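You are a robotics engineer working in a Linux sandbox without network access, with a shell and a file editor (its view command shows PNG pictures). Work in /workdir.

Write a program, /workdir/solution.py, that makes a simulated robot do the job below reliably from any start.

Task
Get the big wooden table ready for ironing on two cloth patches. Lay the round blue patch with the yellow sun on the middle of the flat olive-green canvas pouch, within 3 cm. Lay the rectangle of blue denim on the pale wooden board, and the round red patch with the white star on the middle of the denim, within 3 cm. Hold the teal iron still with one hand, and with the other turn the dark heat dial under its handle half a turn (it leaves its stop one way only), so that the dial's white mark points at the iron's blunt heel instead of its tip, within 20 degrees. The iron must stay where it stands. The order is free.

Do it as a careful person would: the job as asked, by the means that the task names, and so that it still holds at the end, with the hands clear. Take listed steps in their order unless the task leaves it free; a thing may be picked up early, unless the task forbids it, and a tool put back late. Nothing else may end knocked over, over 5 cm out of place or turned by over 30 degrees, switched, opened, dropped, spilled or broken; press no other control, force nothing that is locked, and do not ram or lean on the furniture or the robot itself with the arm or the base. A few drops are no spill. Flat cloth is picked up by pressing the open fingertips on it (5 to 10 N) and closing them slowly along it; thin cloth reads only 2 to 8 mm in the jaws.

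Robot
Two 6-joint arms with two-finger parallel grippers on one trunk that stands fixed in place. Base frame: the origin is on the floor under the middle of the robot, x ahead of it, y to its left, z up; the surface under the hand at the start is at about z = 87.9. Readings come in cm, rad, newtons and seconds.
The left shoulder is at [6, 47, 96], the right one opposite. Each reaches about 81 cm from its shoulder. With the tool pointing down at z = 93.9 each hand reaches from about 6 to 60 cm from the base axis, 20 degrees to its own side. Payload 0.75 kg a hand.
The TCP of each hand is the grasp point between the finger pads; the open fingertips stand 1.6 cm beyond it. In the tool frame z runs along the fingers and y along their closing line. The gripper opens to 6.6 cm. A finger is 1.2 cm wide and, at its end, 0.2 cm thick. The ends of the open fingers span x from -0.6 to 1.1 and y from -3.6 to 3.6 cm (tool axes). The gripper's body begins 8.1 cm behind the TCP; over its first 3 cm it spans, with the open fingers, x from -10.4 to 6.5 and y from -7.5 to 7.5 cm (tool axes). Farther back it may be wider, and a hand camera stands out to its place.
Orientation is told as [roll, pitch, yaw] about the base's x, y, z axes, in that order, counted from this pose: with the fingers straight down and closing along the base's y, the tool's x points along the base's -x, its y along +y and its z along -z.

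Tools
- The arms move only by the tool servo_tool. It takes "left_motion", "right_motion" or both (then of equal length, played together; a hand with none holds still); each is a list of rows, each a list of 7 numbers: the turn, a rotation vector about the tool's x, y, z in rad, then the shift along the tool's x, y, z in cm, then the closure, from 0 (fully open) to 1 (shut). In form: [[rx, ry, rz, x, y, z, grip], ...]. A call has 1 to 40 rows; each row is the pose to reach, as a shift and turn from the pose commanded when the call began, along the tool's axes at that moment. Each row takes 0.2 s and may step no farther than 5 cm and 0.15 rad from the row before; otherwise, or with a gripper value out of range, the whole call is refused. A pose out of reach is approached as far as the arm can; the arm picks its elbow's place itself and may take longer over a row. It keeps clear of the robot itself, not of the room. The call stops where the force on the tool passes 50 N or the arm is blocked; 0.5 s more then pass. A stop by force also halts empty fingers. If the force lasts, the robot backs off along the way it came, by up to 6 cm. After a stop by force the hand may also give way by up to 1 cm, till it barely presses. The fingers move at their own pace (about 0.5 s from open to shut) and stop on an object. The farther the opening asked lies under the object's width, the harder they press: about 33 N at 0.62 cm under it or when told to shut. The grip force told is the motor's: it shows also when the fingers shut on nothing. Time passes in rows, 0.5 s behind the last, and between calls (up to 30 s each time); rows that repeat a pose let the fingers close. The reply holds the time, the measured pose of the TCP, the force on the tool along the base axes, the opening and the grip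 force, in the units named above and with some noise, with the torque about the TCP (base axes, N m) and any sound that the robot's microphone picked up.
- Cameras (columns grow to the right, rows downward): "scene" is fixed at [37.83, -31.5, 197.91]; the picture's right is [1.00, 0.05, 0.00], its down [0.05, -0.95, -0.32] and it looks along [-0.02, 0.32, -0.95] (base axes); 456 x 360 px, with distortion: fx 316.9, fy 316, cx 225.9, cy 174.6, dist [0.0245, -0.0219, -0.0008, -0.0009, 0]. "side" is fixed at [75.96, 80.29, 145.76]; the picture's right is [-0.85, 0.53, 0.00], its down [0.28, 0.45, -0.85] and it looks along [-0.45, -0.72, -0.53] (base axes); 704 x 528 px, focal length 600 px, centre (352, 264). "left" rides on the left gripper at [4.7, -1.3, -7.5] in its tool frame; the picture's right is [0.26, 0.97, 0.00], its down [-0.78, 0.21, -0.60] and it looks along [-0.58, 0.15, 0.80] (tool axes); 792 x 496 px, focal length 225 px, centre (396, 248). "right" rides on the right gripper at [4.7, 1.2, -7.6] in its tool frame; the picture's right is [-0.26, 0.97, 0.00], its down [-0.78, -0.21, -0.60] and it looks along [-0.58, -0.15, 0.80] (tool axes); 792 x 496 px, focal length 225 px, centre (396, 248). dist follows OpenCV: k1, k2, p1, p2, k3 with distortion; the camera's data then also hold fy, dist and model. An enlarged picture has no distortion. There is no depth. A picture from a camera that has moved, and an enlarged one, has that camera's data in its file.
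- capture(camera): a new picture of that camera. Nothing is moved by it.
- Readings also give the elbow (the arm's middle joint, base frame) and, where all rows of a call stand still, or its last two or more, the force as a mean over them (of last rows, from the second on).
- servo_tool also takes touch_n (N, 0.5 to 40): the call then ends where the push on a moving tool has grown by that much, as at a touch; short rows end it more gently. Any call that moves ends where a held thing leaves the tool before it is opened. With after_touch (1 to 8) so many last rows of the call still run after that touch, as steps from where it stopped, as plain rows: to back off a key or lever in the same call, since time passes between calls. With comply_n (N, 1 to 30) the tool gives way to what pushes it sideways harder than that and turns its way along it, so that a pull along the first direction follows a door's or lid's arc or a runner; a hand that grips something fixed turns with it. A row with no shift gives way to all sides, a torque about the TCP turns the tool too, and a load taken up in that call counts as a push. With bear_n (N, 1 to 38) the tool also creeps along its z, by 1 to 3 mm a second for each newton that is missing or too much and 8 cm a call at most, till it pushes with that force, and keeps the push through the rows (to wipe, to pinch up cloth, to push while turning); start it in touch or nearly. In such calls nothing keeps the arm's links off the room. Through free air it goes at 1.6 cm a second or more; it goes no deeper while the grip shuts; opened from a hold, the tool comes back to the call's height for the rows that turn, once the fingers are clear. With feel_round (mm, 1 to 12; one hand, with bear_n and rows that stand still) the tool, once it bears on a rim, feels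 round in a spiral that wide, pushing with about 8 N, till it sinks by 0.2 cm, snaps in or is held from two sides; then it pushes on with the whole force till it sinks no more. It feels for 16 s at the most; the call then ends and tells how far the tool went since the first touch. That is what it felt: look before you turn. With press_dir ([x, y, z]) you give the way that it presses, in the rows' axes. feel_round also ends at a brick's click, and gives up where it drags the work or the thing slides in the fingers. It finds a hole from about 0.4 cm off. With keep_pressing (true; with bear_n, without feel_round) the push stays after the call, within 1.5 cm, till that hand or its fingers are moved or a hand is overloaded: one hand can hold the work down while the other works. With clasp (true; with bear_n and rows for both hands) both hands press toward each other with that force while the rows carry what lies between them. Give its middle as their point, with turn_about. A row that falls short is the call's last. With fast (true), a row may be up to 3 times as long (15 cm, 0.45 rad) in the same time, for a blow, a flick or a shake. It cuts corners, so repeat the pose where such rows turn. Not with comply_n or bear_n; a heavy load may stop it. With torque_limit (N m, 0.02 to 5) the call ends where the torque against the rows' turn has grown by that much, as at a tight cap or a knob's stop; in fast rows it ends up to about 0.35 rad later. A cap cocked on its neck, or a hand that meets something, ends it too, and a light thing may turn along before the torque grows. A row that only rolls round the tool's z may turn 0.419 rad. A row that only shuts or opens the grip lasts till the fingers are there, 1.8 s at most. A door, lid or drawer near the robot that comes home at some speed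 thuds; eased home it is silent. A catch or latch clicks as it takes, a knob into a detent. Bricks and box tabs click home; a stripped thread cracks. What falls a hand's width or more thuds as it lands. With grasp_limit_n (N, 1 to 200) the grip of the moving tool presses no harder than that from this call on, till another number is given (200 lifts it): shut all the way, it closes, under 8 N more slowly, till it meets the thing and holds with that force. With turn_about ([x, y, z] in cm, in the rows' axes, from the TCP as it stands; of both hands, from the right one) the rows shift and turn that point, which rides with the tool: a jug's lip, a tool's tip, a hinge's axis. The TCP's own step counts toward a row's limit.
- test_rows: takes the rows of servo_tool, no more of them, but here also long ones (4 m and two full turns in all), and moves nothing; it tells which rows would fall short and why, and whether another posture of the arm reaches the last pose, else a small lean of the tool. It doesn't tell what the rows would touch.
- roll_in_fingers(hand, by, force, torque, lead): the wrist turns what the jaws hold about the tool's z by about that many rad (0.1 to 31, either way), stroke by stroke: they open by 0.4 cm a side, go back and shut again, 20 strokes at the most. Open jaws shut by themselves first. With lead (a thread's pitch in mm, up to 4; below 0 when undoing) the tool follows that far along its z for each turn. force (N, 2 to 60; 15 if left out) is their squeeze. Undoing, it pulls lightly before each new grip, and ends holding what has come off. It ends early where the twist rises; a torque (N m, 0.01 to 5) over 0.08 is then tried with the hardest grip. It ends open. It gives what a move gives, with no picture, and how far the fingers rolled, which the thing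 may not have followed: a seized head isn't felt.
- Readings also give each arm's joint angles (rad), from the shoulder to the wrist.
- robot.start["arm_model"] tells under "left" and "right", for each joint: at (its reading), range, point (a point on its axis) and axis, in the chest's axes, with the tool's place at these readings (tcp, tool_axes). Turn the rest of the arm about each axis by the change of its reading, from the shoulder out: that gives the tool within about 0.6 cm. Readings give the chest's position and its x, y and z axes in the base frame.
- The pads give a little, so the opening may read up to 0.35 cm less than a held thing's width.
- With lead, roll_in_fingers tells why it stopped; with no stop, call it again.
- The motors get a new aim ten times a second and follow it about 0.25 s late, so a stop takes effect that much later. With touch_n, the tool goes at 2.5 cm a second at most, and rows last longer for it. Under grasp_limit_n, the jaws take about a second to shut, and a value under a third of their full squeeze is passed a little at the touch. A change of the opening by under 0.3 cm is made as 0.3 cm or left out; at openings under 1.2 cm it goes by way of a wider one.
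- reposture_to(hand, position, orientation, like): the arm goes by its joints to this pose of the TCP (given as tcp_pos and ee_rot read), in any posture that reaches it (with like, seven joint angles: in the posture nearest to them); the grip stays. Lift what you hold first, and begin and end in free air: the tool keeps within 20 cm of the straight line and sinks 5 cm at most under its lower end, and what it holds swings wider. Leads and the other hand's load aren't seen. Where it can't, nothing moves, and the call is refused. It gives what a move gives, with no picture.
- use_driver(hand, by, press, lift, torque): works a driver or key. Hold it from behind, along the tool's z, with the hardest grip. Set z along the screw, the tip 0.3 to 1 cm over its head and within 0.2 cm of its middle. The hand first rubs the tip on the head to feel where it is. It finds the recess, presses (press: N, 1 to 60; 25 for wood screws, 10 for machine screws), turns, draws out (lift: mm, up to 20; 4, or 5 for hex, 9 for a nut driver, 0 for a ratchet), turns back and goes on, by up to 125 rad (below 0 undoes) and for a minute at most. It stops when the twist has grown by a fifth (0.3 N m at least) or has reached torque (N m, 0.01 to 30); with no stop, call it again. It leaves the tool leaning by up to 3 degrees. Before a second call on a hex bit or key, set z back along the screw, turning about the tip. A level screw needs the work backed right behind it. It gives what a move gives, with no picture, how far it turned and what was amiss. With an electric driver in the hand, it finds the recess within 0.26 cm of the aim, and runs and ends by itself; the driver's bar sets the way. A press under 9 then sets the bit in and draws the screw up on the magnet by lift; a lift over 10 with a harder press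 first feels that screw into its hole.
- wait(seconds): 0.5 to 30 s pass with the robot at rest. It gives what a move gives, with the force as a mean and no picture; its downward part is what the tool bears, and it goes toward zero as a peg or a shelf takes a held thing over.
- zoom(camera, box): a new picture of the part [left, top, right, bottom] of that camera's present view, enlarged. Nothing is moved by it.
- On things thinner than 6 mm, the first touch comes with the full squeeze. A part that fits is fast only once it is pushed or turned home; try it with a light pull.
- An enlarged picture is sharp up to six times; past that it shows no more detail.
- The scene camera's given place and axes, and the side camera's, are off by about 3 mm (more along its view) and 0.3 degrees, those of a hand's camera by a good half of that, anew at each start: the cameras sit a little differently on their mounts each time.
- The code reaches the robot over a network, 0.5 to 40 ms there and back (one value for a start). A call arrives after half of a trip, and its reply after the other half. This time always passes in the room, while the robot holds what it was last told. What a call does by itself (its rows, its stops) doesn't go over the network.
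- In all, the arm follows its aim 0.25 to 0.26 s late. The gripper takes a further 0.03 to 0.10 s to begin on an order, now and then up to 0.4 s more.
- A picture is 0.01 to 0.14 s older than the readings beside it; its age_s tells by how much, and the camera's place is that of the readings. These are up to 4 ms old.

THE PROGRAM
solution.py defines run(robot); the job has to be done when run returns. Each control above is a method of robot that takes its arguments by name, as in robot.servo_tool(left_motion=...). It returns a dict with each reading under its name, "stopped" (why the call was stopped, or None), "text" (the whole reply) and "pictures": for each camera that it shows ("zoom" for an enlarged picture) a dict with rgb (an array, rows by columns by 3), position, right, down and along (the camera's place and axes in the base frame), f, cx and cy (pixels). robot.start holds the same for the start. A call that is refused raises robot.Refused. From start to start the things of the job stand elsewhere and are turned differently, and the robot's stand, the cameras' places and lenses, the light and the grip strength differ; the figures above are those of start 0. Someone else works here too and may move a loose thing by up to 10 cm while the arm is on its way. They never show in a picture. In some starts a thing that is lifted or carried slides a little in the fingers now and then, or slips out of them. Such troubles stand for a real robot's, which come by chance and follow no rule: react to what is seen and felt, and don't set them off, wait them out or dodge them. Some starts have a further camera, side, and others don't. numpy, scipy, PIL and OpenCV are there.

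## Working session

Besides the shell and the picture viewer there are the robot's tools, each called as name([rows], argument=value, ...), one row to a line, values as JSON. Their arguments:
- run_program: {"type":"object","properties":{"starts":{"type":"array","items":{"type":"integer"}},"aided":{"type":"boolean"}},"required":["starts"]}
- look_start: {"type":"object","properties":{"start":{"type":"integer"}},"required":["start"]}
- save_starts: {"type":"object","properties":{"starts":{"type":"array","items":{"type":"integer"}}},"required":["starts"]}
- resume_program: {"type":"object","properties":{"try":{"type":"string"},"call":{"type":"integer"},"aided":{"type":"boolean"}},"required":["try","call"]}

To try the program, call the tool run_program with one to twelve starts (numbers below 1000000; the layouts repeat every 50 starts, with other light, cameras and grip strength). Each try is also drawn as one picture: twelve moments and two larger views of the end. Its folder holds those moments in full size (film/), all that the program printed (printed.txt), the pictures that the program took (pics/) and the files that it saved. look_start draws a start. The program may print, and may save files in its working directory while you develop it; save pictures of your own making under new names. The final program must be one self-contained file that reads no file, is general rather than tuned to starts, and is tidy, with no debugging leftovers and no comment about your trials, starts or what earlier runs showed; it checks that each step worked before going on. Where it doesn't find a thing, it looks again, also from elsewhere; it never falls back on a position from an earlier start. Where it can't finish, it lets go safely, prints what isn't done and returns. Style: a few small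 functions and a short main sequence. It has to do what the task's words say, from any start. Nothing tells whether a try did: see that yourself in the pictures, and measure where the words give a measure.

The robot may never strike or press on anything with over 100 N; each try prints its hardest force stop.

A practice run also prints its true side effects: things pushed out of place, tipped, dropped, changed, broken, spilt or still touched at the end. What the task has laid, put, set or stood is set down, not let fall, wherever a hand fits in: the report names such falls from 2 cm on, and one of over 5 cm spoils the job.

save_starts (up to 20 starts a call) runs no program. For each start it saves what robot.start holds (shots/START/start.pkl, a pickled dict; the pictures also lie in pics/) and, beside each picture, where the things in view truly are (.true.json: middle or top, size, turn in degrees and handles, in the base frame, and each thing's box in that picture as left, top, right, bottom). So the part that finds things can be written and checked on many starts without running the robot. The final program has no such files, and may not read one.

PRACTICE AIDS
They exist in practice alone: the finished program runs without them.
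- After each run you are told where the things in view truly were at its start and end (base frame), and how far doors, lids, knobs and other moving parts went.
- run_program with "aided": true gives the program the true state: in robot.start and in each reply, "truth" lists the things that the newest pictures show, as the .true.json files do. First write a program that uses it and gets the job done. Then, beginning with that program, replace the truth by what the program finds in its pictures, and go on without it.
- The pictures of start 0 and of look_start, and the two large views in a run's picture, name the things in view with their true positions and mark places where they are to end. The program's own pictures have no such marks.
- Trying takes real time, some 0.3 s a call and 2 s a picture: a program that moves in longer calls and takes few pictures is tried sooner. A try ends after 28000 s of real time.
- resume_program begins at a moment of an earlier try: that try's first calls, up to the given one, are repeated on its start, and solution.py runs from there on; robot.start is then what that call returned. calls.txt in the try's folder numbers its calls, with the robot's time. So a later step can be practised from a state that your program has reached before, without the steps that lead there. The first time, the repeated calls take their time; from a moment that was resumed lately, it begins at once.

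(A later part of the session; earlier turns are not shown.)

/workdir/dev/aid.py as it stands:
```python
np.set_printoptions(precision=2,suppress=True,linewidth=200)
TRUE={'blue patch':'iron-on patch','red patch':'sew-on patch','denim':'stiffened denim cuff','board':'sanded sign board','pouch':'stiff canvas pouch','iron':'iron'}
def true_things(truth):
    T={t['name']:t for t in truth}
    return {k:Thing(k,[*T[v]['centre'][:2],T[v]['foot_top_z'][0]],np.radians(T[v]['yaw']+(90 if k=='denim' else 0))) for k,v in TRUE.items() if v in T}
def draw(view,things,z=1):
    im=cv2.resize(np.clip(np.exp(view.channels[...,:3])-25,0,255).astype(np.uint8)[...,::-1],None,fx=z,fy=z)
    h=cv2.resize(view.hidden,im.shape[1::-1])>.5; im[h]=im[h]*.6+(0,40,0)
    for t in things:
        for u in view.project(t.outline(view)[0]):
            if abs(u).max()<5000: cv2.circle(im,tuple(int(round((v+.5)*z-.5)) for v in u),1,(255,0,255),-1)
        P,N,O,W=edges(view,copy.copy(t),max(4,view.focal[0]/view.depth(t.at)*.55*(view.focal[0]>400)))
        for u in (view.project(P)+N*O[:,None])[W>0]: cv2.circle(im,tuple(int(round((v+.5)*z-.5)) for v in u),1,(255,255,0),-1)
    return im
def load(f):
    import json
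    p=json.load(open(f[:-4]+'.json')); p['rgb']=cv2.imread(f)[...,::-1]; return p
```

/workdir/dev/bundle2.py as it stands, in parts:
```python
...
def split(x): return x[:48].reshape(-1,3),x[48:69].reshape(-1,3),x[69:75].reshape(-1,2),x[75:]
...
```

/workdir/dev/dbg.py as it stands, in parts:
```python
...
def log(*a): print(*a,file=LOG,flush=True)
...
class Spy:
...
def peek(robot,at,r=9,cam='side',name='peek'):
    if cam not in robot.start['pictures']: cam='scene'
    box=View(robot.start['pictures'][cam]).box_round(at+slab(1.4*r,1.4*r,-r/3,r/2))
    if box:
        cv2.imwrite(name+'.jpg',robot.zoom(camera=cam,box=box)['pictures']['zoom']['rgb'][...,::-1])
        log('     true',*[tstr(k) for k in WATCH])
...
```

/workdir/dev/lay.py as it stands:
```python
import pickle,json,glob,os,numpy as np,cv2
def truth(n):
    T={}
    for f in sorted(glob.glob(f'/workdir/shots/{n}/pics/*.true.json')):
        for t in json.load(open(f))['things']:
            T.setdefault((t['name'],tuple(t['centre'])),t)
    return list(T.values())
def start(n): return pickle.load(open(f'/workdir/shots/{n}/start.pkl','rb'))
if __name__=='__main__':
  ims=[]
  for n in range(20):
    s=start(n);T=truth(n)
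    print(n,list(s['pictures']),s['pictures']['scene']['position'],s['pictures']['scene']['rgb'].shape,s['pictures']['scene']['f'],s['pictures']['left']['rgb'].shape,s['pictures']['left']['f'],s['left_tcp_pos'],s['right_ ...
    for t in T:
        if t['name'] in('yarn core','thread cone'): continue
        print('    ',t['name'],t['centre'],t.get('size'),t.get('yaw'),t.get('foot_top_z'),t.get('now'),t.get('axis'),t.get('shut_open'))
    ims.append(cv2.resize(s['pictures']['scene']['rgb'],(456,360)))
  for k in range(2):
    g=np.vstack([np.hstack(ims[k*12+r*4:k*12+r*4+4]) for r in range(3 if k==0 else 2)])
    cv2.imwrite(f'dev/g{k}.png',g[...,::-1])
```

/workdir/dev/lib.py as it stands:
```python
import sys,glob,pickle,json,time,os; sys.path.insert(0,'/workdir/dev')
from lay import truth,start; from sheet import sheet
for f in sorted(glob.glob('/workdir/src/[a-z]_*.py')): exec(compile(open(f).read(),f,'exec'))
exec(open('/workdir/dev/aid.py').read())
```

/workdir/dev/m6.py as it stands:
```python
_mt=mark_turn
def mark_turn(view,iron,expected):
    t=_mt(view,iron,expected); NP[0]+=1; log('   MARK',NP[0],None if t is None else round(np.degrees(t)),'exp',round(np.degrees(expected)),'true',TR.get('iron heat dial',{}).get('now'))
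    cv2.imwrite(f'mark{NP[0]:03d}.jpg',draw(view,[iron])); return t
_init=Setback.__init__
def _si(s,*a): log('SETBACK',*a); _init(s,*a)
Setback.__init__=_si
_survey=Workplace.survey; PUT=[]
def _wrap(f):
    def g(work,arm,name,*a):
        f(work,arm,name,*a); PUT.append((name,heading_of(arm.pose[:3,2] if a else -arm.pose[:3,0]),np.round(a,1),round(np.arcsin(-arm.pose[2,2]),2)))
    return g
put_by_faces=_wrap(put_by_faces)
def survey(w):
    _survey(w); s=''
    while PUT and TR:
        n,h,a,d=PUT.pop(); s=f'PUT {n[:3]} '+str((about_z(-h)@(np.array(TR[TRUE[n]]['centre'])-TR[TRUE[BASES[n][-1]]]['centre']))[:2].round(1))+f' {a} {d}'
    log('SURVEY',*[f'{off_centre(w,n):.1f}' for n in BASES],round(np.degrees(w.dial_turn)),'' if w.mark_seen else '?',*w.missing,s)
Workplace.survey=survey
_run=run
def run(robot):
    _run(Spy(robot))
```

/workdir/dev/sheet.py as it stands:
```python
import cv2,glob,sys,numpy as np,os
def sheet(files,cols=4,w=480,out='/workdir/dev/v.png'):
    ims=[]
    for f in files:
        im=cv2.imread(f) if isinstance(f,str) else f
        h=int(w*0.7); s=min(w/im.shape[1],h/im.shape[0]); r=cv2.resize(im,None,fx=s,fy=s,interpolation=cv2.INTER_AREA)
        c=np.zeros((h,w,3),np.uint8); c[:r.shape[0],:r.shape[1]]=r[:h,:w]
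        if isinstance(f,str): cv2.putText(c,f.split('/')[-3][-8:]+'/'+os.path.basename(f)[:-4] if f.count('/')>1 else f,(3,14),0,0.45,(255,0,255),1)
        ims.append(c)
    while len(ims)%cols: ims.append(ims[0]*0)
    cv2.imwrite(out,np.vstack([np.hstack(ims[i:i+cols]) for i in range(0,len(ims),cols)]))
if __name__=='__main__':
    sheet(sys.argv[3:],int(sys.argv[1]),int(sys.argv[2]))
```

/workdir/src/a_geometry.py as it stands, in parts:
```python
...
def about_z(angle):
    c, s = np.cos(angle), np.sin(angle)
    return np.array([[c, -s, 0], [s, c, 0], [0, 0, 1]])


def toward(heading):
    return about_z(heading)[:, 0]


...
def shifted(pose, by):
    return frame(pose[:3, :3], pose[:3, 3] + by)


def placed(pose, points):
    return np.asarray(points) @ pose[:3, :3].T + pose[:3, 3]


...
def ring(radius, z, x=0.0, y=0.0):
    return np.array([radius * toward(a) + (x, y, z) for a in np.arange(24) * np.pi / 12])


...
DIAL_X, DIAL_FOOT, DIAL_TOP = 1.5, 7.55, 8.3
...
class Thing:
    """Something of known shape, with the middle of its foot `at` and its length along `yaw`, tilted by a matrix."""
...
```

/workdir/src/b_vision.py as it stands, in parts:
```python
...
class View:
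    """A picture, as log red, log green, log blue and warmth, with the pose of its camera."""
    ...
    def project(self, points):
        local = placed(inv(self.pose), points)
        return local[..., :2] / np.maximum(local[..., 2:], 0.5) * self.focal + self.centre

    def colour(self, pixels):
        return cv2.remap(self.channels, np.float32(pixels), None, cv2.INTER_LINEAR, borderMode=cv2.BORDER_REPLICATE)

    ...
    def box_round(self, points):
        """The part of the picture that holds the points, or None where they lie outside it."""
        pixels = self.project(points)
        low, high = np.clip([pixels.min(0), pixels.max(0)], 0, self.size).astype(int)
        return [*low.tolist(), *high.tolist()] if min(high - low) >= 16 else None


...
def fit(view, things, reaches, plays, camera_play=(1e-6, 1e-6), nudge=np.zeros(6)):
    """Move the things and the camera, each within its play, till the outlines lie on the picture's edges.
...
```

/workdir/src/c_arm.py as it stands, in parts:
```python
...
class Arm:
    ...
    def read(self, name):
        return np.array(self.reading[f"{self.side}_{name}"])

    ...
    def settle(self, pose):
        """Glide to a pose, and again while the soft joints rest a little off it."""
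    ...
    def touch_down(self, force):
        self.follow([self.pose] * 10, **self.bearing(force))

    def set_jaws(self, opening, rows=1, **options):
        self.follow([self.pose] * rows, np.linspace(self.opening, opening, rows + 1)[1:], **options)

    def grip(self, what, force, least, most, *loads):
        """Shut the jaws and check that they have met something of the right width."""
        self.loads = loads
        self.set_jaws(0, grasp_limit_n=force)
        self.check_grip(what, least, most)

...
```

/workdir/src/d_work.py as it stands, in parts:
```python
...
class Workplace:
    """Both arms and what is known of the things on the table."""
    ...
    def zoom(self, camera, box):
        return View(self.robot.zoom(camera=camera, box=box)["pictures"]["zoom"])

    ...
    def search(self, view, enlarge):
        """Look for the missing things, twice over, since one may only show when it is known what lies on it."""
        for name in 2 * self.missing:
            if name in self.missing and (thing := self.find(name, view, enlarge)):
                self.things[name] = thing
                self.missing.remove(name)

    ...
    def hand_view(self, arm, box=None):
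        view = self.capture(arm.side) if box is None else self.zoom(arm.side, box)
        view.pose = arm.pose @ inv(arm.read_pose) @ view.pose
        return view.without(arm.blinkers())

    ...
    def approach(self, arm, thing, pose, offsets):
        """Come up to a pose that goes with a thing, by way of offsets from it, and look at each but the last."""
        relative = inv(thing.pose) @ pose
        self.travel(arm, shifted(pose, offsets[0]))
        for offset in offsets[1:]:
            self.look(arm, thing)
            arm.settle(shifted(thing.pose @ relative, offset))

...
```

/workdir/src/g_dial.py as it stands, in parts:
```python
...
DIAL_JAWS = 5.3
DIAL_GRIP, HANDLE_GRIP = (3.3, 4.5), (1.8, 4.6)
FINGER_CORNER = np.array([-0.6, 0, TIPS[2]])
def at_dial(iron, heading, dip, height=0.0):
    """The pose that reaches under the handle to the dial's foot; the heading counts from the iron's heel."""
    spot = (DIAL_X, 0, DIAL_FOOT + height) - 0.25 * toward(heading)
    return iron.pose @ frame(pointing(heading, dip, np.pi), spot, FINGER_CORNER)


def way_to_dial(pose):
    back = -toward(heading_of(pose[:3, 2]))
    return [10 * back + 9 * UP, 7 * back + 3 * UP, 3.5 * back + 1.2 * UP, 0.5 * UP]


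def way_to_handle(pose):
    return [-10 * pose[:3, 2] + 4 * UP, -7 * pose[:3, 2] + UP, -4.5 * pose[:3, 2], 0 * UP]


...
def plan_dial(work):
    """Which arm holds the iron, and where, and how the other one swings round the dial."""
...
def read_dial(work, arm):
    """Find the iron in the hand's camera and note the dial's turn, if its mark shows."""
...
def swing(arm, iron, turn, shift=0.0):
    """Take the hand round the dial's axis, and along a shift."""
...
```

```bash
cd /workdir && cp dev/m6.py dev/m18.py && cat >> dev/m18.py <<'EOF'
def run(robot):
    robot=Spy(robot); work=Workplace(robot); work.survey()
    iron = work["iron"]
    holder, hold, turner, (dip, low, high) = plan_dial(work)
    log('PLAN',holder.side,dip,np.degrees([low,high]))
    work.approach(holder, iron, hold, way_to_handle(hold))
    holder.grip("iron's handle", 20, *HANDLE_GRIP)
    heading = middle = (low + high) / 2
    way_in = way_to_dial(at_dial(iron, middle, dip))
    turner.set_jaws(DIAL_JAWS)
    work.approach(turner, iron, at_dial(iron, middle, dip), way_in)
    arm=turner
    def state(tag):
        r=arm.reading; NP[0]+=1
        box=work.hand_view(arm).box_round(placed(iron.pose, ring(3.5, DIAL_TOP, DIAL_X)))
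        cv2.imwrite(f'exp{NP[0]:03d}.jpg',robot.zoom(camera=arm.side,box=box)['pictures']['zoom']['rgb'][...,::-1])
        log('EXP',NP[0],tag,'dial',TR['iron heat dial'].get('now'),'iron',TR['iron']['centre'][:2],TR['iron']['yaw'],'M',arm.read('moment'),'F',arm.read('contact_force'),'gap',arm.read('finger_gap'),arm.read('gripper_force'),'rel',placed(inv(iron.pose)@arm.pose,FINGER_CORNER))
    for force,depth in ((20,0),(20,0.4),(33,0),(33,0.4),(12,0.4),(20,0.8)):
        read_dial(work,turner)
        arm.settle(shifted(at_dial(iron, middle+0.15, dip, 0.3),depth*toward(iron.yaw+middle+.15)))
        arm.touch_down(2)
        arm.grip("dial", force, *DIAL_GRIP)
        state(f'{force} {depth} grip')
        peek(robot,placed(iron.pose,(DIAL_X,0,8)),r=5,name=f'peek{NP[0]:03d}')
        for k in range(2):
            swing(arm, iron, -0.15)
            state(f'{force} {depth} {k}')
        arm.set_jaws(DIAL_JAWS)
        arm.settle(at_dial(iron, middle-.15, dip, 0.5))
        swing(arm,iron,0.3)
EOF
dev/mk m18
```

```text
1392 solution.py
```

run_program(starts=[210,224], aided=true)

```text
start 210: the program ran to its end; ended at 177 s after 139 calls; force stops 0; side effects: iron is still touched; picture: runs/069_start210/film.png
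truly, at the start (base frame, cm): iron-on patch middle [40.7, 34.1, 88.9], turned -121.0 degrees; stiff canvas pouch middle [57.4, 33.7, 89.7], turned -105.0 degrees; stiffened denim cuff middle [34.4, -28.1, 88.9], turned 176.0 degrees; sanded sign board middle [50.4, -27.2, 89.7], turned -96.0 degrees; sew-on patch middle [37.8, -15.0, 88.9], turned 7.0 degrees; iron middle [41.1, 4.1, 96.3], turned 82.0 degrees; iron heat dial middle [41.4, 5.6, 96.6], turned to 0.0 degrees (shut 0.0, open 270.0); yarn core middle [61.9, -50.7, 91.2], turned -96.0 degrees; yarn core middle [62.6, -44.7, 91.2], turned -96.0 degrees; thread cone middle [63.1, -57.8, 94.5], turned -147.0 degrees; yarn core middle [63.3, -38.7, 91.2], turned -96.0 degrees
truly, at the end (base frame, cm): iron-on patch middle [40.7, 34.1, 88.9], turned -121.0 degrees; stiff canvas pouch middle [57.4, 33.7, 89.7], turned -105.0 degrees; stiffened denim cuff middle [34.4, -28.1, 88.9], turned 176.0 degrees; sanded sign board middle [50.4, -27.2, 89.7], turned -96.0 degrees; sew-on patch middle [37.8, -15.0, 88.9], turned 7.0 degrees; iron middle [42.2, 3.7, 96.3], turned 71.0 degrees; iron heat dial middle [42.7, 5.1, 96.6], turned to 71.8 degrees (shut 0.0, open 270.0); thread cone middle [68.3, -2.1, 94.5], turned 20.0 degrees; thread cone middle [69.3, 6.9, 94.5], turned 108.0 degrees; brass tag middle [64.4, -15.5, 89.2], turned -95.0 degrees; brass tag middle [63.8, -20.7, 89.2], turned -93.0 degrees; wound bobbin middle [69.4, 16.3, 89.7], turned -96.0 degrees; steel bobbin middle [69.7, 19.9, 89.7], turned -96.0 degrees; bobbin dish middle [69.7, 19.9, 89.3], turned -96.0 degrees; brass tag middle [69.2, -16.0, 89.2], turned -94.0 degrees; brass tag tray middle [66.2, -20.9, 89.5], turned -96.0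 degrees
truly, parts that move: iron heat dial turns from 0 (shut) to 270 (open) degrees: 0 at the start, 0 to 71.8 on the way, 71.8 at the end

start 224: the program ran to its end; ended at 186 s after 147 calls; force stops 0; side effects: iron is still touched; picture: runs/069_start224/film.png
truly, at the start (base frame, cm): iron-on patch middle [37.6, 26.3, 87.7], turned 64.0 degrees; stiff canvas pouch middle [57.3, 35.6, 88.5], turned -74.0 degrees; stiffened denim cuff middle [40.3, -38.6, 87.7], turned -121.0 degrees; sanded sign board middle [61.4, -25.7, 88.5], turned -88.0 degrees; sew-on patch middle [44.5, -15.4, 87.7], turned -171.0 degrees; iron middle [58.7, 4.8, 95.1], turned 90.0 degrees; iron heat dial middle [58.7, 6.3, 95.4], turned to 0.0 degrees (shut 0.0, open 270.0)
truly, at the end (base frame, cm): iron-on patch middle [37.6, 26.3, 87.7], turned 64.0 degrees; stiff canvas pouch middle [57.3, 35.6, 88.5], turned -74.0 degrees; stiffened denim cuff middle [40.3, -38.6, 87.7], turned -121.0 degrees; sanded sign board middle [61.4, -25.7, 88.5], turned -88.0 degrees; sew-on patch middle [44.5, -15.4, 87.7], turned -171.0 degrees; iron middle [59.8, 4.7, 95.1], turned 80.0 degrees; iron heat dial middle [60.0, 6.2, 95.4], turned to 106.1 degrees (shut 0.0, open 270.0); thread cone middle [74.9, 10.9, 93.3], turned 116.0 degrees; thread cone middle [75.3, 1.9, 93.3], turned 29.0 degrees; brass tag middle [73.4, -12.0, 88.0], turned -86.0 degrees; wound bobbin middle [73.6, 20.3, 88.5], turned -88.0 degrees; brass tag middle [73.7, -17.2, 88.0], turned -84.0 degrees; brass tag middle [78.2, -11.8, 88.0], turned -86.0 degrees; steel bobbin middle [73.4, 23.9, 88.5], turned -88.0 degrees; bobbin dish middle [73.4, 23.9, 88.1], turned -88.0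 degrees; brass tag tray middle [76.1, -17.1, 88.3], turned -88.0 degrees
truly, parts that move: iron heat dial turns from 0 (shut) to 270 (open) degrees: 0 at the start, 0 to 106.1 on the way, 106.1 at the end; yarn winder crank turns from 0 (shut) to 360 (open) degrees: 0 at the start, 0 to 0 on the way, 0 at the end
```

```bash
cd /workdir && for s in 210 224; do grep -E "EXP|PLAN" runs/069_start$s/log.txt | sed -E 's/  +/ /g'; done; ls runs/069_start210/{peek,exp}*; python3 dev/sheet.py 4 400 $(ls runs/069_start210/peek*|head -4) $(ls runs/069_start210/exp* | sed -n '1p;4p;7p;10p;3p;6p;9p;12p')
```

```text
PLAN right 0.34 [-112.5 -80. ]
EXP 15 20 0 grip dial 0.4 iron [41.2, 4.0] 81.0 M [ 0.15 -0.2 0.33] F [-3.7 3.3 8.6] gap 4.03 18.1 rel [ 1.5 -0.05 7.05]
EXP 16 20 0 0 dial 0.8 iron [41.2, 4.1] 81.0 M [ 0.14 -0.04 0.99] F [ -0.9 -10.4 1.7] gap 3.92 15.3 rel [1.52 0.22 6.93]
EXP 17 20 0 1 dial 1.5 iron [41.5, 3.9] 79.0 M [ 0. -0.09 0.79] F [ 0.3 -8.6 -0.4] gap 3.78 18.6 rel [1.65 0.09 6.93]
EXP 20 20 0.4 grip dial 1.0 iron [41.5, 3.9] 79.0 M [ 0.16 -0.31 0.39] F [-2.1 -2. 8. ] gap 4.1 18.1 rel [ 1.48 -0.3 6.94]
EXP 21 20 0.4 0 dial 5.7 iron [41.6, 4.0] 76.0 M [ 0.06 -0.26 0.54] F [ 3.4 -11.8 -2.2] gap 4.1 18.3 rel [ 1.5 -0.3 6.9]
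EXP 22 20 0.4 1 dial 12.4 iron [41.7, 3.9] 75.0 M [-0.13 -0.23 0.46] F [ 3.7 -10.4 -3.8] gap 4.1 18.7 rel [ 1.55 -0.39 6.79]
EXP 25 33 0 grip dial 12.6 iron [41.7, 3.9] 75.0 M [-0.04 0.05 -0.27] F [-2.2 2.6 7.7] gap 4.03 22.5 rel [1.49 0.12 6.85]
EXP 26 33 0 0 dial 18.6 iron [41.8, 3.9] 74.0 M [-0.07 -0.16 0.53] F [ 1.8 -10.4 -2.1] gap 4.0 22.6 rel [1.59 0.15 6.93]
EXP 27 33 0 1 dial 24.1 iron [41.9, 3.9] 72.0 M [-0.22 -0.2 0.43] F [ 4.1 -10. -3.8] gap 4.0 22.9 rel [1.62 0.09 6.74]
EXP 30 33 0.4 grip dial 25.1 iron [41.9, 3.8] 72.0 M [-0.09 0.06 -0.22] F [-1.5 3.1 7.5] gap 4.07 23.5 rel [ 1.45 -0.26 6.86]
EXP 31 33 0.4 0 dial 33.5 iron [41.9, 3.8] 72.0 M [ 0.01 -0.36 0.42] F [ 7.4 -13.7 -4. ] gap 4.07 23.0 rel [ 1.45 -0.15 6.82]
EXP 32 33 0.4 1 dial 40.4 iron [42.0, 3.8] 71.0 M [-0.04 -0.24 0.48] F [ 5.8 -11.1 -3.2] gap 4.07 22.7 rel [ 1.4 -0.07 6.65]
EXP 35 12 0.4 grip dial 40.4 iron [42.0, 3.8] 71.0 M [-0.14 0.12 -0.37] F [1.1 2.6 6.3] gap 4.1 10.9 rel [ 1.47 -0.19 6.93]
EXP 36 12 0.4 0 dial 43.1 iron [42.1, 3.7] 71.0 M [-0.2 -0.15 0.47] F [ 2.7 -9.4 -1. ] gap 4.07 10.3 rel [ 1.53 -0.22 6.95]
EXP 37 12 0.4 1 dial 50.5 iron [42.2, 3.7] 71.0 M [-0.36 -0.13 0.39] F [ 2.4 -7.4 -0.1] gap 4.07 11.8 rel [ 1.49 -0.25 6.79]
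EXP 40 20 0.8 grip dial 54.2 iron [42.3, 3.6] 71.0 M [ 0.03 0.3 -0.21] F [-0.8 3.3 9.5] gap 4.03 18.7 rel [ 1.56 -1.04 7.03]
EXP 41 20 0.8 0 dial 63.3 iron [42.2, 3.7] 71.0 M [0.7 0.31 1.14] F [ 10.7 -18.4 1. ] gap 4.0 18.5 rel [ 1.43 -0.87 6.93]
EXP 42 20 0.8 1 dial 71.8 iron [42.2, 3.7] 71.0 M [ 0.05 -0.52 0.31] F [ 8.1 -9.4 -1.9] gap 4.0 18.6 rel [ 1.24 -0.82 6.92]
PLAN right 0.34 [-110. -82.5]
EXP 15 20 0 grip dial 0.6 iron [58.9, 4.7] 92.0 M [-0.04 0.04 0.04] F [-0.5 0.8 6.8] gap 4.11 20.0 rel [1.57 0.2 7.37]
EXP 16 20 0 0 dial 9.2 iron [59.0, 4.6] 91.0 M [0.22 0.07 0.65] F [ 11.2 -16.7 -2.9] gap 4.11 20.7 rel [1.56 0.09 7.3 ]
EXP 17 20 0 1 dial 17.9 iron [59.0, 4.6] 91.0 M [ 0.07 -0.06 0.53] F [ 10.2 -12.8 -2.9] gap 4.11 20.0 rel [1.48 0.13 7.36]
EXP 20 20 0.4 grip dial 18.4 iron [59.2, 4.5] 91.0 M [ 0.2 -0.16 0.1 ] F [-11.4 14.3 6.9] gap 4.03 19.8 rel [ 1.62 -0.54 7.3 ]
EXP 21 20 0.4 0 dial 25.9 iron [59.1, 4.6] 90.0 M [0.48 0.55 1.21] F [ 12.6 -17.4 0. ] gap 4.03 19.2 rel [ 1.71 -0.47 7.31]
EXP 22 20 0.4 1 dial 32.3 iron [59.3, 4.7] 88.0 M [ 0.22 -0.39 0.39] F [ 12.1 -13.3 -2.3] gap 4.03 19.9 rel [ 1.67 -0.59 7.37]
EXP 25 33 0 grip dial 33.1 iron [59.4, 4.6] 88.0 M [ 0.02 -0.06 0.15] F [-3. 3.2 7.2] gap 4.03 25.3 rel [ 1.6 -0.04 7.34]
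EXP 26 33 0 0 dial 41.5 iron [59.4, 4.6] 88.0 M [ 0.17 -0.02 0.45] F [ 9.9 -13.2 -2.8] gap 4.03 24.8 rel [ 1.57 -0.06 7.33]
EXP 27 33 0 1 dial 48.2 iron [59.4, 4.7] 86.0 M [0.82 0.84 1.11] F [ 11.5 -13.9 -2.2] gap 4.03 25.2 rel [ 1.6 -0.13 7.37]
EXP 30 33 0.4 grip dial 48.3 iron [59.5, 4.6] 85.0 M [-0.12 0.15 -0.21] F [-3.6 4.8 7.3] gap 4.0 25.4 rel [ 1.72 -0.39 7.41]
EXP 31 33 0.4 0 dial 56.7 iron [59.5, 4.6] 85.0 M [0.09 0.04 0.43] F [ 11.2 -14.2 -2.3] gap 4.03 24.8 rel [ 1.61 -0.39 7.34]
EXP 32 33 0.4 1 dial 64.6 iron [59.5, 4.6] 84.0 M [ 0.08 -0.4 0.37] F [10.5 -9.2 -5.2] gap 4.03 24.8 rel [ 1.58 -0.43 7.36]
EXP 35 12 0.4 grip dial 64.6 iron [59.7, 4.5] 84.0 M [ 0.03 -0.02 0.03] F [-3.2 3.4 7.4] gap 4.06 12.3 rel [ 1.55 -0.4 7.34]
EXP 36 12 0.4 0 dial 73.3 iron [59.7, 4.5] 84.0 M [ 0.1 -0.27 0.41] F [ 13.5 -14.6 -3.1] gap 4.06 12.3 rel [ 1.52 -0.32 7.36]
EXP 37 12 0.4 1 dial 81.3 iron [59.6, 4.6] 83.0 M [0.51 0.23 1.04] F [ 11.9 -14. -3.1] gap 4.06 12.5 rel [ 1.5 -0.33 7.34]
EXP 40 20 0.8 grip dial 92.3 iron [59.8, 4.4] 83.0 M [ 0.06 -0.17 0.01] F [-11.3 12.7 6.8] gap 3.95 19.2 rel [ 1.52 -0.86 7.33]
EXP 41 20 0.8 0 dial 99.6 iron [59.7, 4.6] 82.0 M [ 0.07 -0.27 0.46] F [ 14.9 -15.4 -3.4] gap 3.95 19.5 rel [ 1.59 -0.82 7.42]
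EXP 42 20 0.8 1 dial 106.1 iron [59.7, 4.7] 80.0 M [ 0.17 -0.38 0.41] F [ 12.3 -11.3 -1.9] gap 3.95 19.1 rel [ 1.45 -0.88 7.45]
runs/069_start210/exp015.jpg
runs/069_start210/exp016.jpg
runs/069_start210/exp017.jpg
runs/069_start210/exp020.jpg
runs/069_start210/exp021.jpg
runs/069_start210/exp022.jpg
runs/069_start210/exp025.jpg
runs/069_start210/exp026.jpg
runs/069_start210/exp027.jpg
runs/069_start210/exp030.jpg
runs/069_start210/exp031.jpg
runs/069_start210/exp032.jpg
runs/069_start210/exp035.jpg
runs/069_start210/exp036.jpg
runs/069_start210/exp037.jpg
runs/069_start210/exp040.jpg
runs/069_start210/exp041.jpg
runs/069_start210/exp042.jpg
runs/069_start210/peek015.jpg
runs/069_start210/peek020.jpg
runs/069_start210/peek025.jpg
runs/069_start210/peek030.jpg
runs/069_start210/peek035.jpg
runs/069_start210/peek040.jpg
```

View /workdir/dev/v.png

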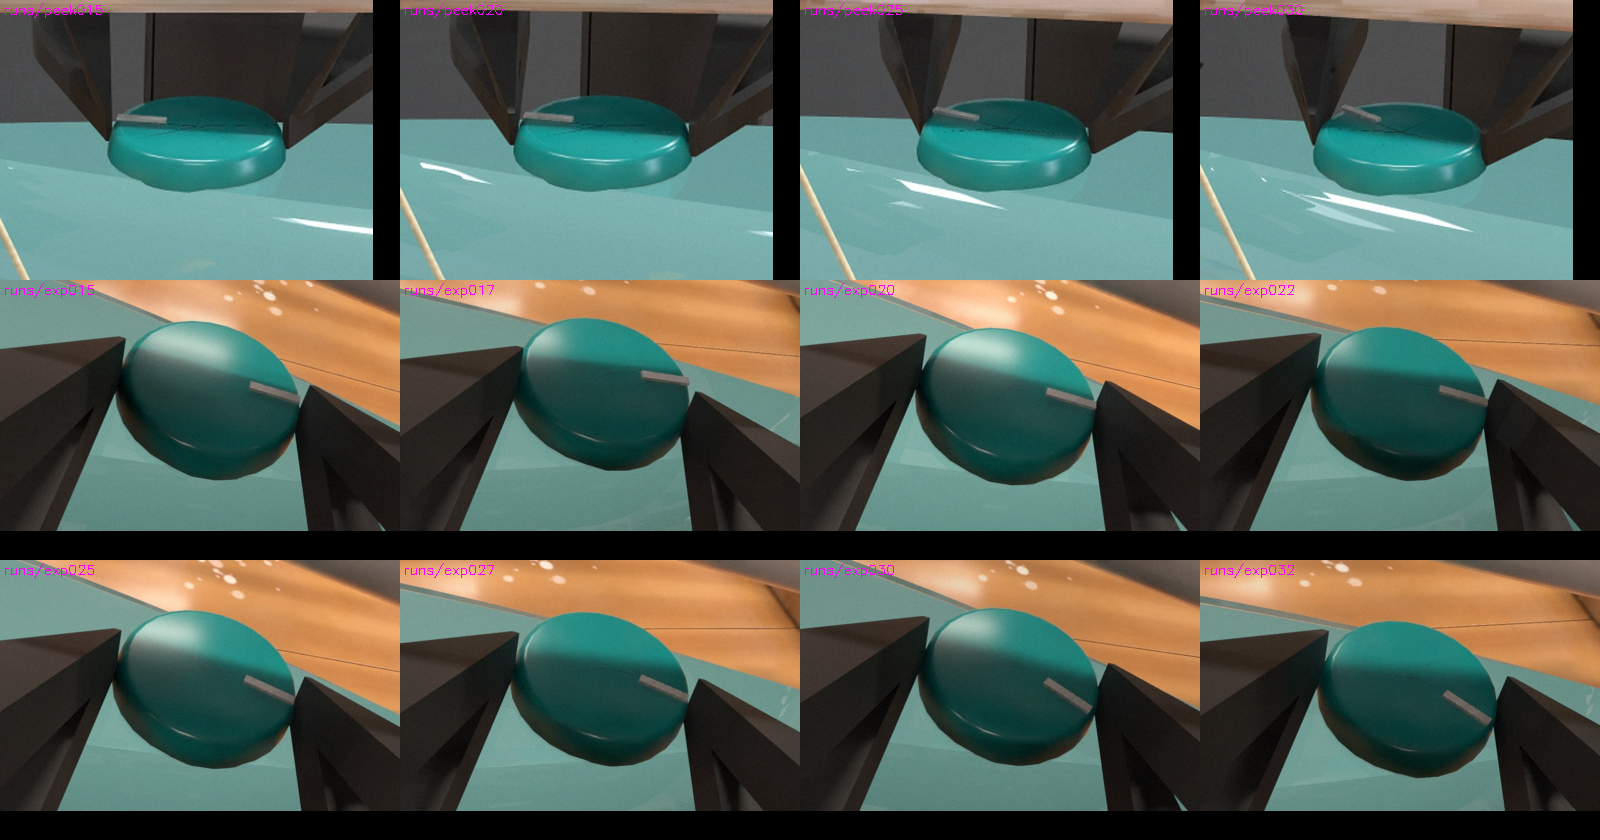

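```bash
cd /workdir && python3 - <<'EOF'
import glob,re
n=0;bad=[]
for d in sorted(glob.glob('runs/06[0158]_*')):
    for l in open(d+'/log.txt'):
        m=re.search(r'MARK (\d+) (\S+) exp (\S+) true (\S+)',l)
        if m:
            n+=1
            if m[2]=='None': continue
            if abs(float(m[2])-float(m[4]))>7: bad.append(f'{d}/mark{int(m[1]):03d}.jpg'); print(d,l.strip())
print(n,len(bad)); open('dev/bad.txt','w').write(' '.join(bad))
EOF
grep MARK runs/068_start257/log.txt | tail -8; cat runs/06[0158]_*/log.txt | grep -c "MARK [0-9]* None"
```

```text
runs/060_start59 MARK 36 188 exp 176 true 180.0
runs/060_start72 MARK 36 134 exp 152 true 152.8
runs/060_start79 MARK 38 160 exp 179 true 179.9
runs/061_start108 MARK 36 134 exp 152 true 152.8
runs/061_start109 MARK 40 188 exp 180 true 180.3
runs/061_start113 MARK 20 4 exp 22 true 21.3
runs/061_start114 MARK 34 144 exp 152 true 152.4
runs/061_start61 MARK 36 134 exp 154 true 153.6
runs/065_start204 MARK 21 40 exp 34 true 32.1
runs/065_start207 MARK 40 142 exp 162 true 163.0
runs/065_start214 MARK 34 144 exp 150 true 151.4
runs/065_start227 MARK 46 158 exp 181 true 179.8
runs/068_start207 MARK 40 140 exp 162 true 161.8
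runs/068_start222 MARK 36 134 exp 152 true 153.9
runs/068_start229 MARK 38 158 exp 183 true 180.4
runs/068_start257 MARK 46 190 exp 182 true 180.4
736 16
   MARK 38 170 exp 170 true 171.4
   MARK 40 None exp 170 true 171.6
   MARK 42 192 exp 180 true 190.3
   MARK 44 194 exp 192 true 190.2
   MARK 46 190 exp 182 true 180.4
   MARK 48 184 exp 190 true 180.3
   MARK 50 None exp 174 true 169.7
   MARK 52 172 exp 174 true 169.9
36
```

```bash
cd /workdir && python3 dev/sheet.py 4 400 $(cat dev/bad.txt)
```

```text
(no output)
```

View /workdir/dev/v.png

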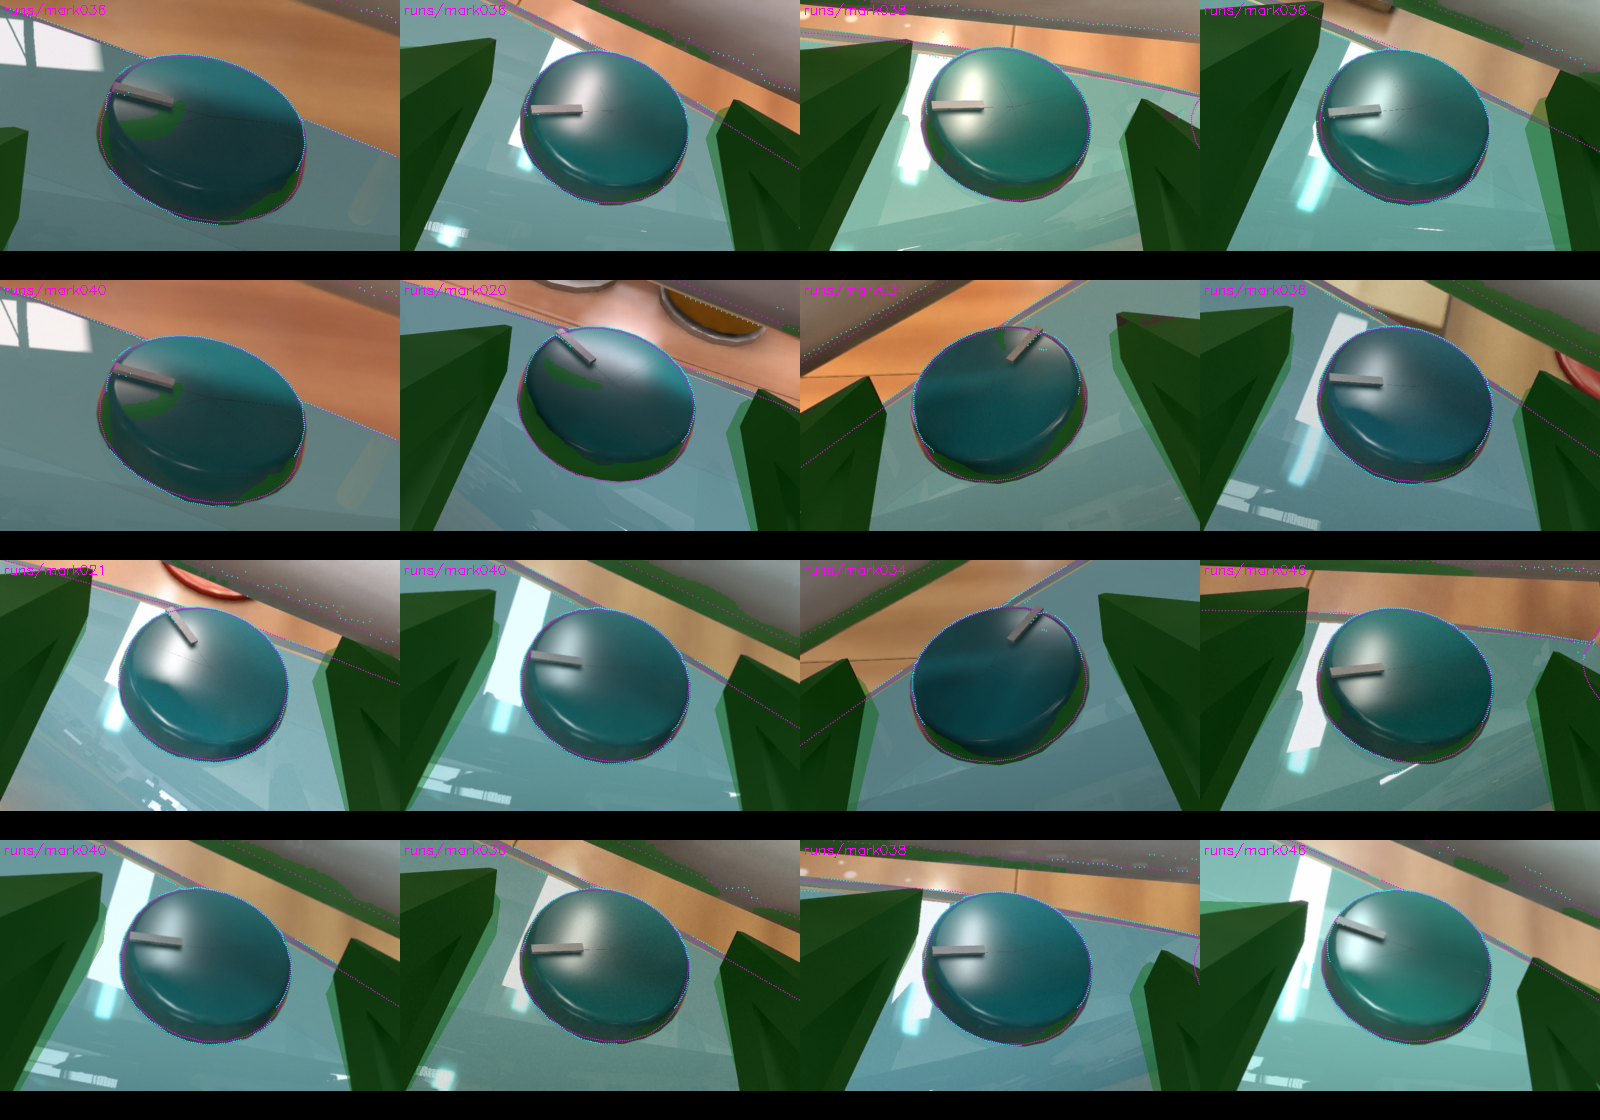

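```bash
cd /workdir && grep -l mark_turn dev/*.py; cat dev/rp.py | head -40; ls runs/068_start257/pics | sed -n '30,50p'; nproc; du -sh runs
```

```text
dev/m12.py
dev/m13.py
dev/m15.py
dev/m16.py
dev/m17.py
dev/m18.py
dev/m4.py
dev/m6.py
dev/m9.py
dev/sol045.py
dev/t8.py
# replay the hand looks of aided runs: rp.py RUN...
from lib import *
import lib
from multiprocessing import Pool
def mount(side):
    st=start(0)
    class R: start=st
    return inv(Arm(R,side).read_pose)@View(st['pictures'][side]).pose
def seq(run):
    fs=sorted([f for f in glob.glob(f'/workdir/runs/{run}/pics/*_[lr]*.png') if '/000_' not in f],key=lambda f:int(os.path.basename(f).split('_')[0])); L={}
    for f in sorted(glob.glob(f'/workdir/runs/{run}/look*.pkl')): d=pickle.load(open(f,'rb')); L.setdefault(d[0],(f[-7:-4],d))
    return zip(fs,L.values())
import re
def gap(run,side,c):
    g=6.6
    for l in open(f'/workdir/runs/{run}/log.txt'):
        m=re.match(r'(\d+) \S+ ([lr]) .* gap (\S+)',l)
        if m and int(m[1])<=c and m[2]==side[0]: g=float(m[3])
    return g
class A(Arm):
    joints=property(lambda s:s.q+s.offsets); read_pose=property(lambda s:s.raw)
def one(run):
    class R: start=None
    w=Workplace.__new__(Workplace); w.arms=[A(R,'left'),A(R,'right')]; w.missing=[]; out=[]; off=None
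    for f,(k,(c,p0,T,pl,p,TR)) in seq(run):
        side=f.split('_')[-1][:-4]; a=w.arms[side=='right']; v=View(load(f)); a.raw=v.pose@inv(mount(side)); a.q=Arm(R,side).inverse(a.raw)
        a.reading={side+'_finger_gap':gap(run,side,c)}
        true=true_things(TR.values()); T=[(Table if t[0]=='table' else Thing)(*t) for t in T]
        if off is None:
            X=np.array([[*true[t.name].at[:2],1] for t in T if t.name in true]); off=np.linalg.lstsq(X,np.array([t.at[:2] for t in T if t.name in true]),rcond=None)[0]
        for t in T:
            if t.name in true:
                t.at[:2]=np.r_[true[t.name].at[:2],1]@off
                if 'patch' not in t.name: t.yaw=true[t.name].yaw
        w.things={t.name:t for t in T}; w.capture=lambda cam:v; t=T[0]; at,yaw=t.at.copy(),t.yaw; before=inv(t.pose)@a.pose
        try: v=w.look(a,*T[:int(sum(x==1 for x in pl))]); ok=1
        except Moved: ok=0
        u=copy.copy(t); edges(v,u,4); d=inv(before)@inv(frame(about_z(t.yaw if 'patch' not in t.name else yaw),t.at))@a.pose
        out.append((run,k,side[0],t.name,ok,u.match,norm(t.at-at),np.degrees(abs(t.yaw-yaw))*('patch' not in t.name),norm(d[:3,3]),np.degrees(norm(turn_of(d))),abs(a.offsets).max()))
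        if not ok or u.match<.65 or out[-1][6]>.8: cv2.imwrite(f'/tmp/rp_{run}_{k}.jpg',draw(v,T))
028_right.png
037_left.json
037_left.png
041_left.json
041_left.png
043_left.json
043_left.png
046_left.json
046_left.png
047_zoom.json
047_zoom.png
049_left.json
049_left.png
050_zoom.json
050_zoom.png
062_left.json
062_left.png
063_zoom.json
063_zoom.png
066_left.json
066_left.png
2
12G	runs
```

```bash
cd /workdir/dev && cat lib.py | head -20; cat > mk_marks.py <<'EOF'
from lib import *
import re
from multiprocessing import Pool
def one(d):
    out=[]
    for l in open(d+'/log.txt'):
        m=re.search(r'MARK (\d+) (\S+) exp (\S+) true (\S+)',l)
        if not m: continue
        c,p0,T,pl,p,TR=pickle.load(open(f'{d}/look{int(m[1])-1:03d}.pkl','rb'))
        w=glob.glob(f'{d}/pics/{c:03d}_[lr]*.png'); z=f'{d}/pics/{c+1:03d}_zoom.png'
        if not w or not os.path.exists(z): continue
        v=View(load(w[0])); pz=load(z); zv=View(pz); zp=p@inv(v.pose)@zv.pose; v.pose=p
        iron=Thing(*T[0]); fit(v,[iron],(12,7,4,4),[1])
        zv.pose=zp
        dial = placed(iron.pose, (DIAL_X, 0, DIAL_TOP + 0.1))
        g=np.arange(-2.2,2.2001,.02); G=np.dstack([*np.meshgrid(g,g,indexing='ij'),np.zeros((len(g),len(g)))])
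        im=zv.colour(zv.project(dial+G@about_z(iron.yaw+np.pi).T))
        out.append((d[-13:],int(m[1]),m[2],float(m[3]),float(m[4]),np.float16(im[...,:3]),about_z(-iron.yaw-np.pi)@(zp[:3,3]-dial)))
    return out
R=sum(Pool(2).map(one,sorted(glob.glob('/workdir/runs/06[0158]_*'))),[])
pickle.dump(R,open('marks.pkl','wb')); print(len(R))
EOF
ls ../runs/068_start257/pics | grep -c zoom; sed -n '40,50p' ../runs/068_start257/calls.txt | cut -c1-100; grep -n -B2 "MARK" ../runs/068_start257/log.txt | head -8 | cut -c1-100
```

```text
import sys,glob,pickle,json,time,os; sys.path.insert(0,'/workdir/dev')
from lay import truth,start; from sheet import sheet
for f in sorted(glob.glob('/workdir/src/[a-z]_*.py')): exec(compile(open(f).read(),f,'exec'))
exec(open('/workdir/dev/aid.py').read())
100
40 90.5 s capture
41 91.6 s zoom
42 92.6 s servo_tool
43 93.5 s servo_tool
44 96.0 s servo_tool
45 97.4 s servo_tool
46 100.1 s servo_tool
47 100.8 s servo_tool
48 101.7 s servo_tool
49 102.6 s servo_tool
50 103.6 s servo_tool
49-        err [-0.   0.1  0. ] [ 0 -4  1  8 -2 -3]
50-  look 13 [-0.  -0.   0.1] [ 0.2 -0.1 -0. ] iron m0.84 s0.57 at [45.2 13.8] 345 d0.1 true [44.7, 
51:   MARK 14 -4 exp 0 true 0.0
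--
53-        err [ 0.2 -0.1  0. ] [  0   5 -10   2   2   1]
54-  look 15 [-0.  0. -0.] [-0.  -0.1  0. ] iron m0.81 s0.62 at [45.2 13.7] 345 d0.1 true [44.7, 13.
55:   MARK 16 -2 exp -4 true 0.0
--
```

```bash
cd /workdir/dev && python3 - <<'EOF'
s=open('mk_marks.py').read()
s=s.replace("    out=[]\n","""    out=[]
    num=lambda f:int(os.path.basename(f).split('_')[0])
    allf=sorted([f for f in glob.glob(d+'/pics/*.png') if num(f)>0],key=num)
    fs=[f for f in allf if f.endswith(('left.png','right.png'))]
    cs=sorted({pickle.load(open(f,'rb'))[0] for f in glob.glob(d+'/look*.pkl')}); F=dict(zip(cs,fs))
""")
s=s.replace("""        w=glob.glob(f'{d}/pics/{c:03d}_[lr]*.png'); z=f'{d}/pics/{c+1:03d}_zoom.png'
        if not w or not os.path.exists(z): continue
""","""        if c not in F or F[c]==allf[-1]: continue
        w=[F[c]]; z=allf[allf.index(F[c])+1]
        if 'zoom' not in z: continue
""")
open('mk_marks.py','w').write(s)
EOF
OMP_NUM_THREADS=1 python3 mk_marks.py; df -h /workdir | tail -1
```

```text
736
/dev/vda        252G   14G   68G  17% /
```

```bash
cd /workdir/dev && cat > t40.py <<'EOF'
from lib import *
R=pickle.load(open('marks.pkl','rb'))
turns=np.radians(np.arange(-16,290,2))
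def sampler(im):
    im=np.float32(im)
    def along(aside,r0=.9,r1=1.55):
        bar=np.linspace((r0,aside,0),(r1,aside,0),9)
        P=np.array([bar@about_z(-t).T for t in turns])[...,:2]
        return cv2.remap(im,np.float32((P[...,::-1]+2.2)/.02),None,cv2.INTER_LINEAR)[...,0]
    return along
def old(a):
    def ridge(w): return np.percentile(np.minimum(a(0)-a(w),a(0)-a(-w)),30,axis=1)
    return np.maximum(ridge(.2),ridge(.3))
def sharp(a,h=.05,n=4,q=30):
    S=np.array([a(k*h) for k in range(-n,n+1)])
    E=abs(np.diff(S,2,axis=0))
    return np.percentile(np.tensordot(np.hanning(len(E)+2)[1:-1],E,1),q,axis=1)
def two(a,w=.11,h=.06,q=30):
    def e(s): return abs(1.5*(a(s+h)-a(s-h))-.5*(a(s+3*h)-a(s-3*h)))
    return np.percentile(np.minimum(e(w),e(-w)),q,axis=1)
def tv(a,h=.05,n=4,q=30):
    S=np.array([a(k*h) for k in range(-n,n+1)])
    return np.percentile(abs(np.diff(S,axis=0)).sum(0)-abs(S[0]-S[-1]),q,axis=1)
def sharpm(a,h=.05,n=4):
    S=np.array([a(k*h).mean(1) for k in range(-n,n+1)])
    E=abs(np.diff(S,2,axis=0))
    return np.hanning(len(E)+2)[1:-1]@E
def ev(name,f):
    E=[];S=[];M=[]
    for d,k,r,exp,true,im,eye in R:
        s=f(sampler(im)); s2=s/(1+(turns-np.radians(exp))**2); E.append(np.degrees(turns[s2.argmax()])-true); S.append(s2.max())
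        far=abs(np.degrees(turns)-true)>25; M.append((s[far].max(),s[~far].max()))
    E=np.array(E); M=np.array(M); print(name,'sd %.1f'%E.std(),'>7:',(abs(E)>7).sum(),'>10:',(abs(E)>10).sum(),'max %.0f'%abs(E).max(),'strength',np.percentile(S,[0,1,5,50]),'false',np.percentile(M[:,0],[50,99,100]),'ratio',(M[:,0]/M[:,1]).max().round(2))
    return E
if __name__=='__main__':
  ev('old',old); ev('sharp',sharp); ev('sharp6',lambda a:sharp(a,n=6)); ev('sharp.08',lambda a:sharp(a,h=.08)); ev('two',two); ev('tv',tv); ev('sharpm',sharpm)
  ev('old+sharp',lambda a:np.maximum(old(a),0)+sharp(a))
EOF
OMP_NUM_THREADS=1 python3 t40.py
```

```text
old sd 12.1 >7: 46 >10: 32 max 174 strength [-0.    0.05  0.18  0.91] false [0.03 0.15 0.21] ratio 2.44
sharp sd 4.6 >7: 74 >10: 5 max 17 strength [0.59 0.74 0.87 1.35] false [0.11 0.28 0.9 ] ratio 0.67
sharp6 sd 3.0 >7: 20 >10: 5 max 17 strength [0.79 0.99 1.16 1.84] false [0.16 0.42 1.33] ratio 0.66
sharp.08 sd 2.7 >7: 26 >10: 10 max 17 strength [0.83 1.14 1.47 2.3 ] false [0.13 0.42 1.71] ratio 0.71
two sd 2.1 >7: 10 >10: 5 max 16 strength [0.16 0.24 0.35 0.83] false [0.02 0.04 0.1 ] ratio 0.44
tv sd 3.1 >7: 44 >10: 16 max 24 strength [0.25 0.66 1.05 1.89] false [0.1  0.25 0.37] ratio 0.77
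sharpm sd 3.0 >7: 3 >10: 0 max 9 strength [0.43 0.67 0.79 1.31] false [0.08 0.23 0.34] ratio 0.49
old+sharp sd 3.2 >7: 23 >10: 4 max 17 strength [0.59 0.87 1.18 2.11] false [0.12 0.28 0.9 ] ratio 0.67
```

```bash
cd /workdir/dev && cat > t41.py <<'EOF'
from t40 import *
for h,n in ((.05,6),(.05,8),(.07,5),(.07,6),(.04,8)): ev(f'sharpm {h} {n}',lambda a:sharpm(a,h,n))
def twom(a,w=.11,h=.06):
    def e(s): return abs((1.5*(a(s+h)-a(s-h))-.5*(a(s+3*h)-a(s-3*h))).mean(1))
    return np.minimum(e(w),e(-w))
ev('twom',twom); ev('twom.13',lambda a:twom(a,.13))
EOF
OMP_NUM_THREADS=1 python3 t41.py
```

```text
sharpm 0.05 6 sd 2.1 >7: 1 >10: 0 max 9 strength [0.66 0.96 1.17 1.87] false [0.11 0.29 0.42] ratio 0.5
sharpm 0.05 8 sd 1.8 >7: 1 >10: 0 max 9 strength [0.84 1.16 1.43 2.22] false [0.14 0.36 0.48] ratio 0.51
sharpm 0.07 5 sd 2.1 >7: 3 >10: 1 max 11 strength [0.94 1.19 1.56 2.42] false [0.12 0.34 0.58] ratio 0.5
sharpm 0.07 6 sd 2.0 >7: 2 >10: 0 max 8 strength [1.08 1.33 1.76 2.66] false [0.15 0.39 0.66] ratio 0.54
sharpm 0.04 8 sd 1.4 >7: 1 >10: 0 max 7 strength [0.72 0.92 1.09 1.73] false [0.12 0.3  0.41] ratio 0.44
twom sd 2.7 >7: 46 >10: 9 max 17 strength [0.28 0.34 0.46 0.88] false [0.02 0.08 0.17] ratio 0.6
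twom.13 sd 2.3 >7: 14 >10: 7 max 17 strength [0.22 0.33 0.43 0.85] false [0.02 0.07 0.15] ratio 0.43
```

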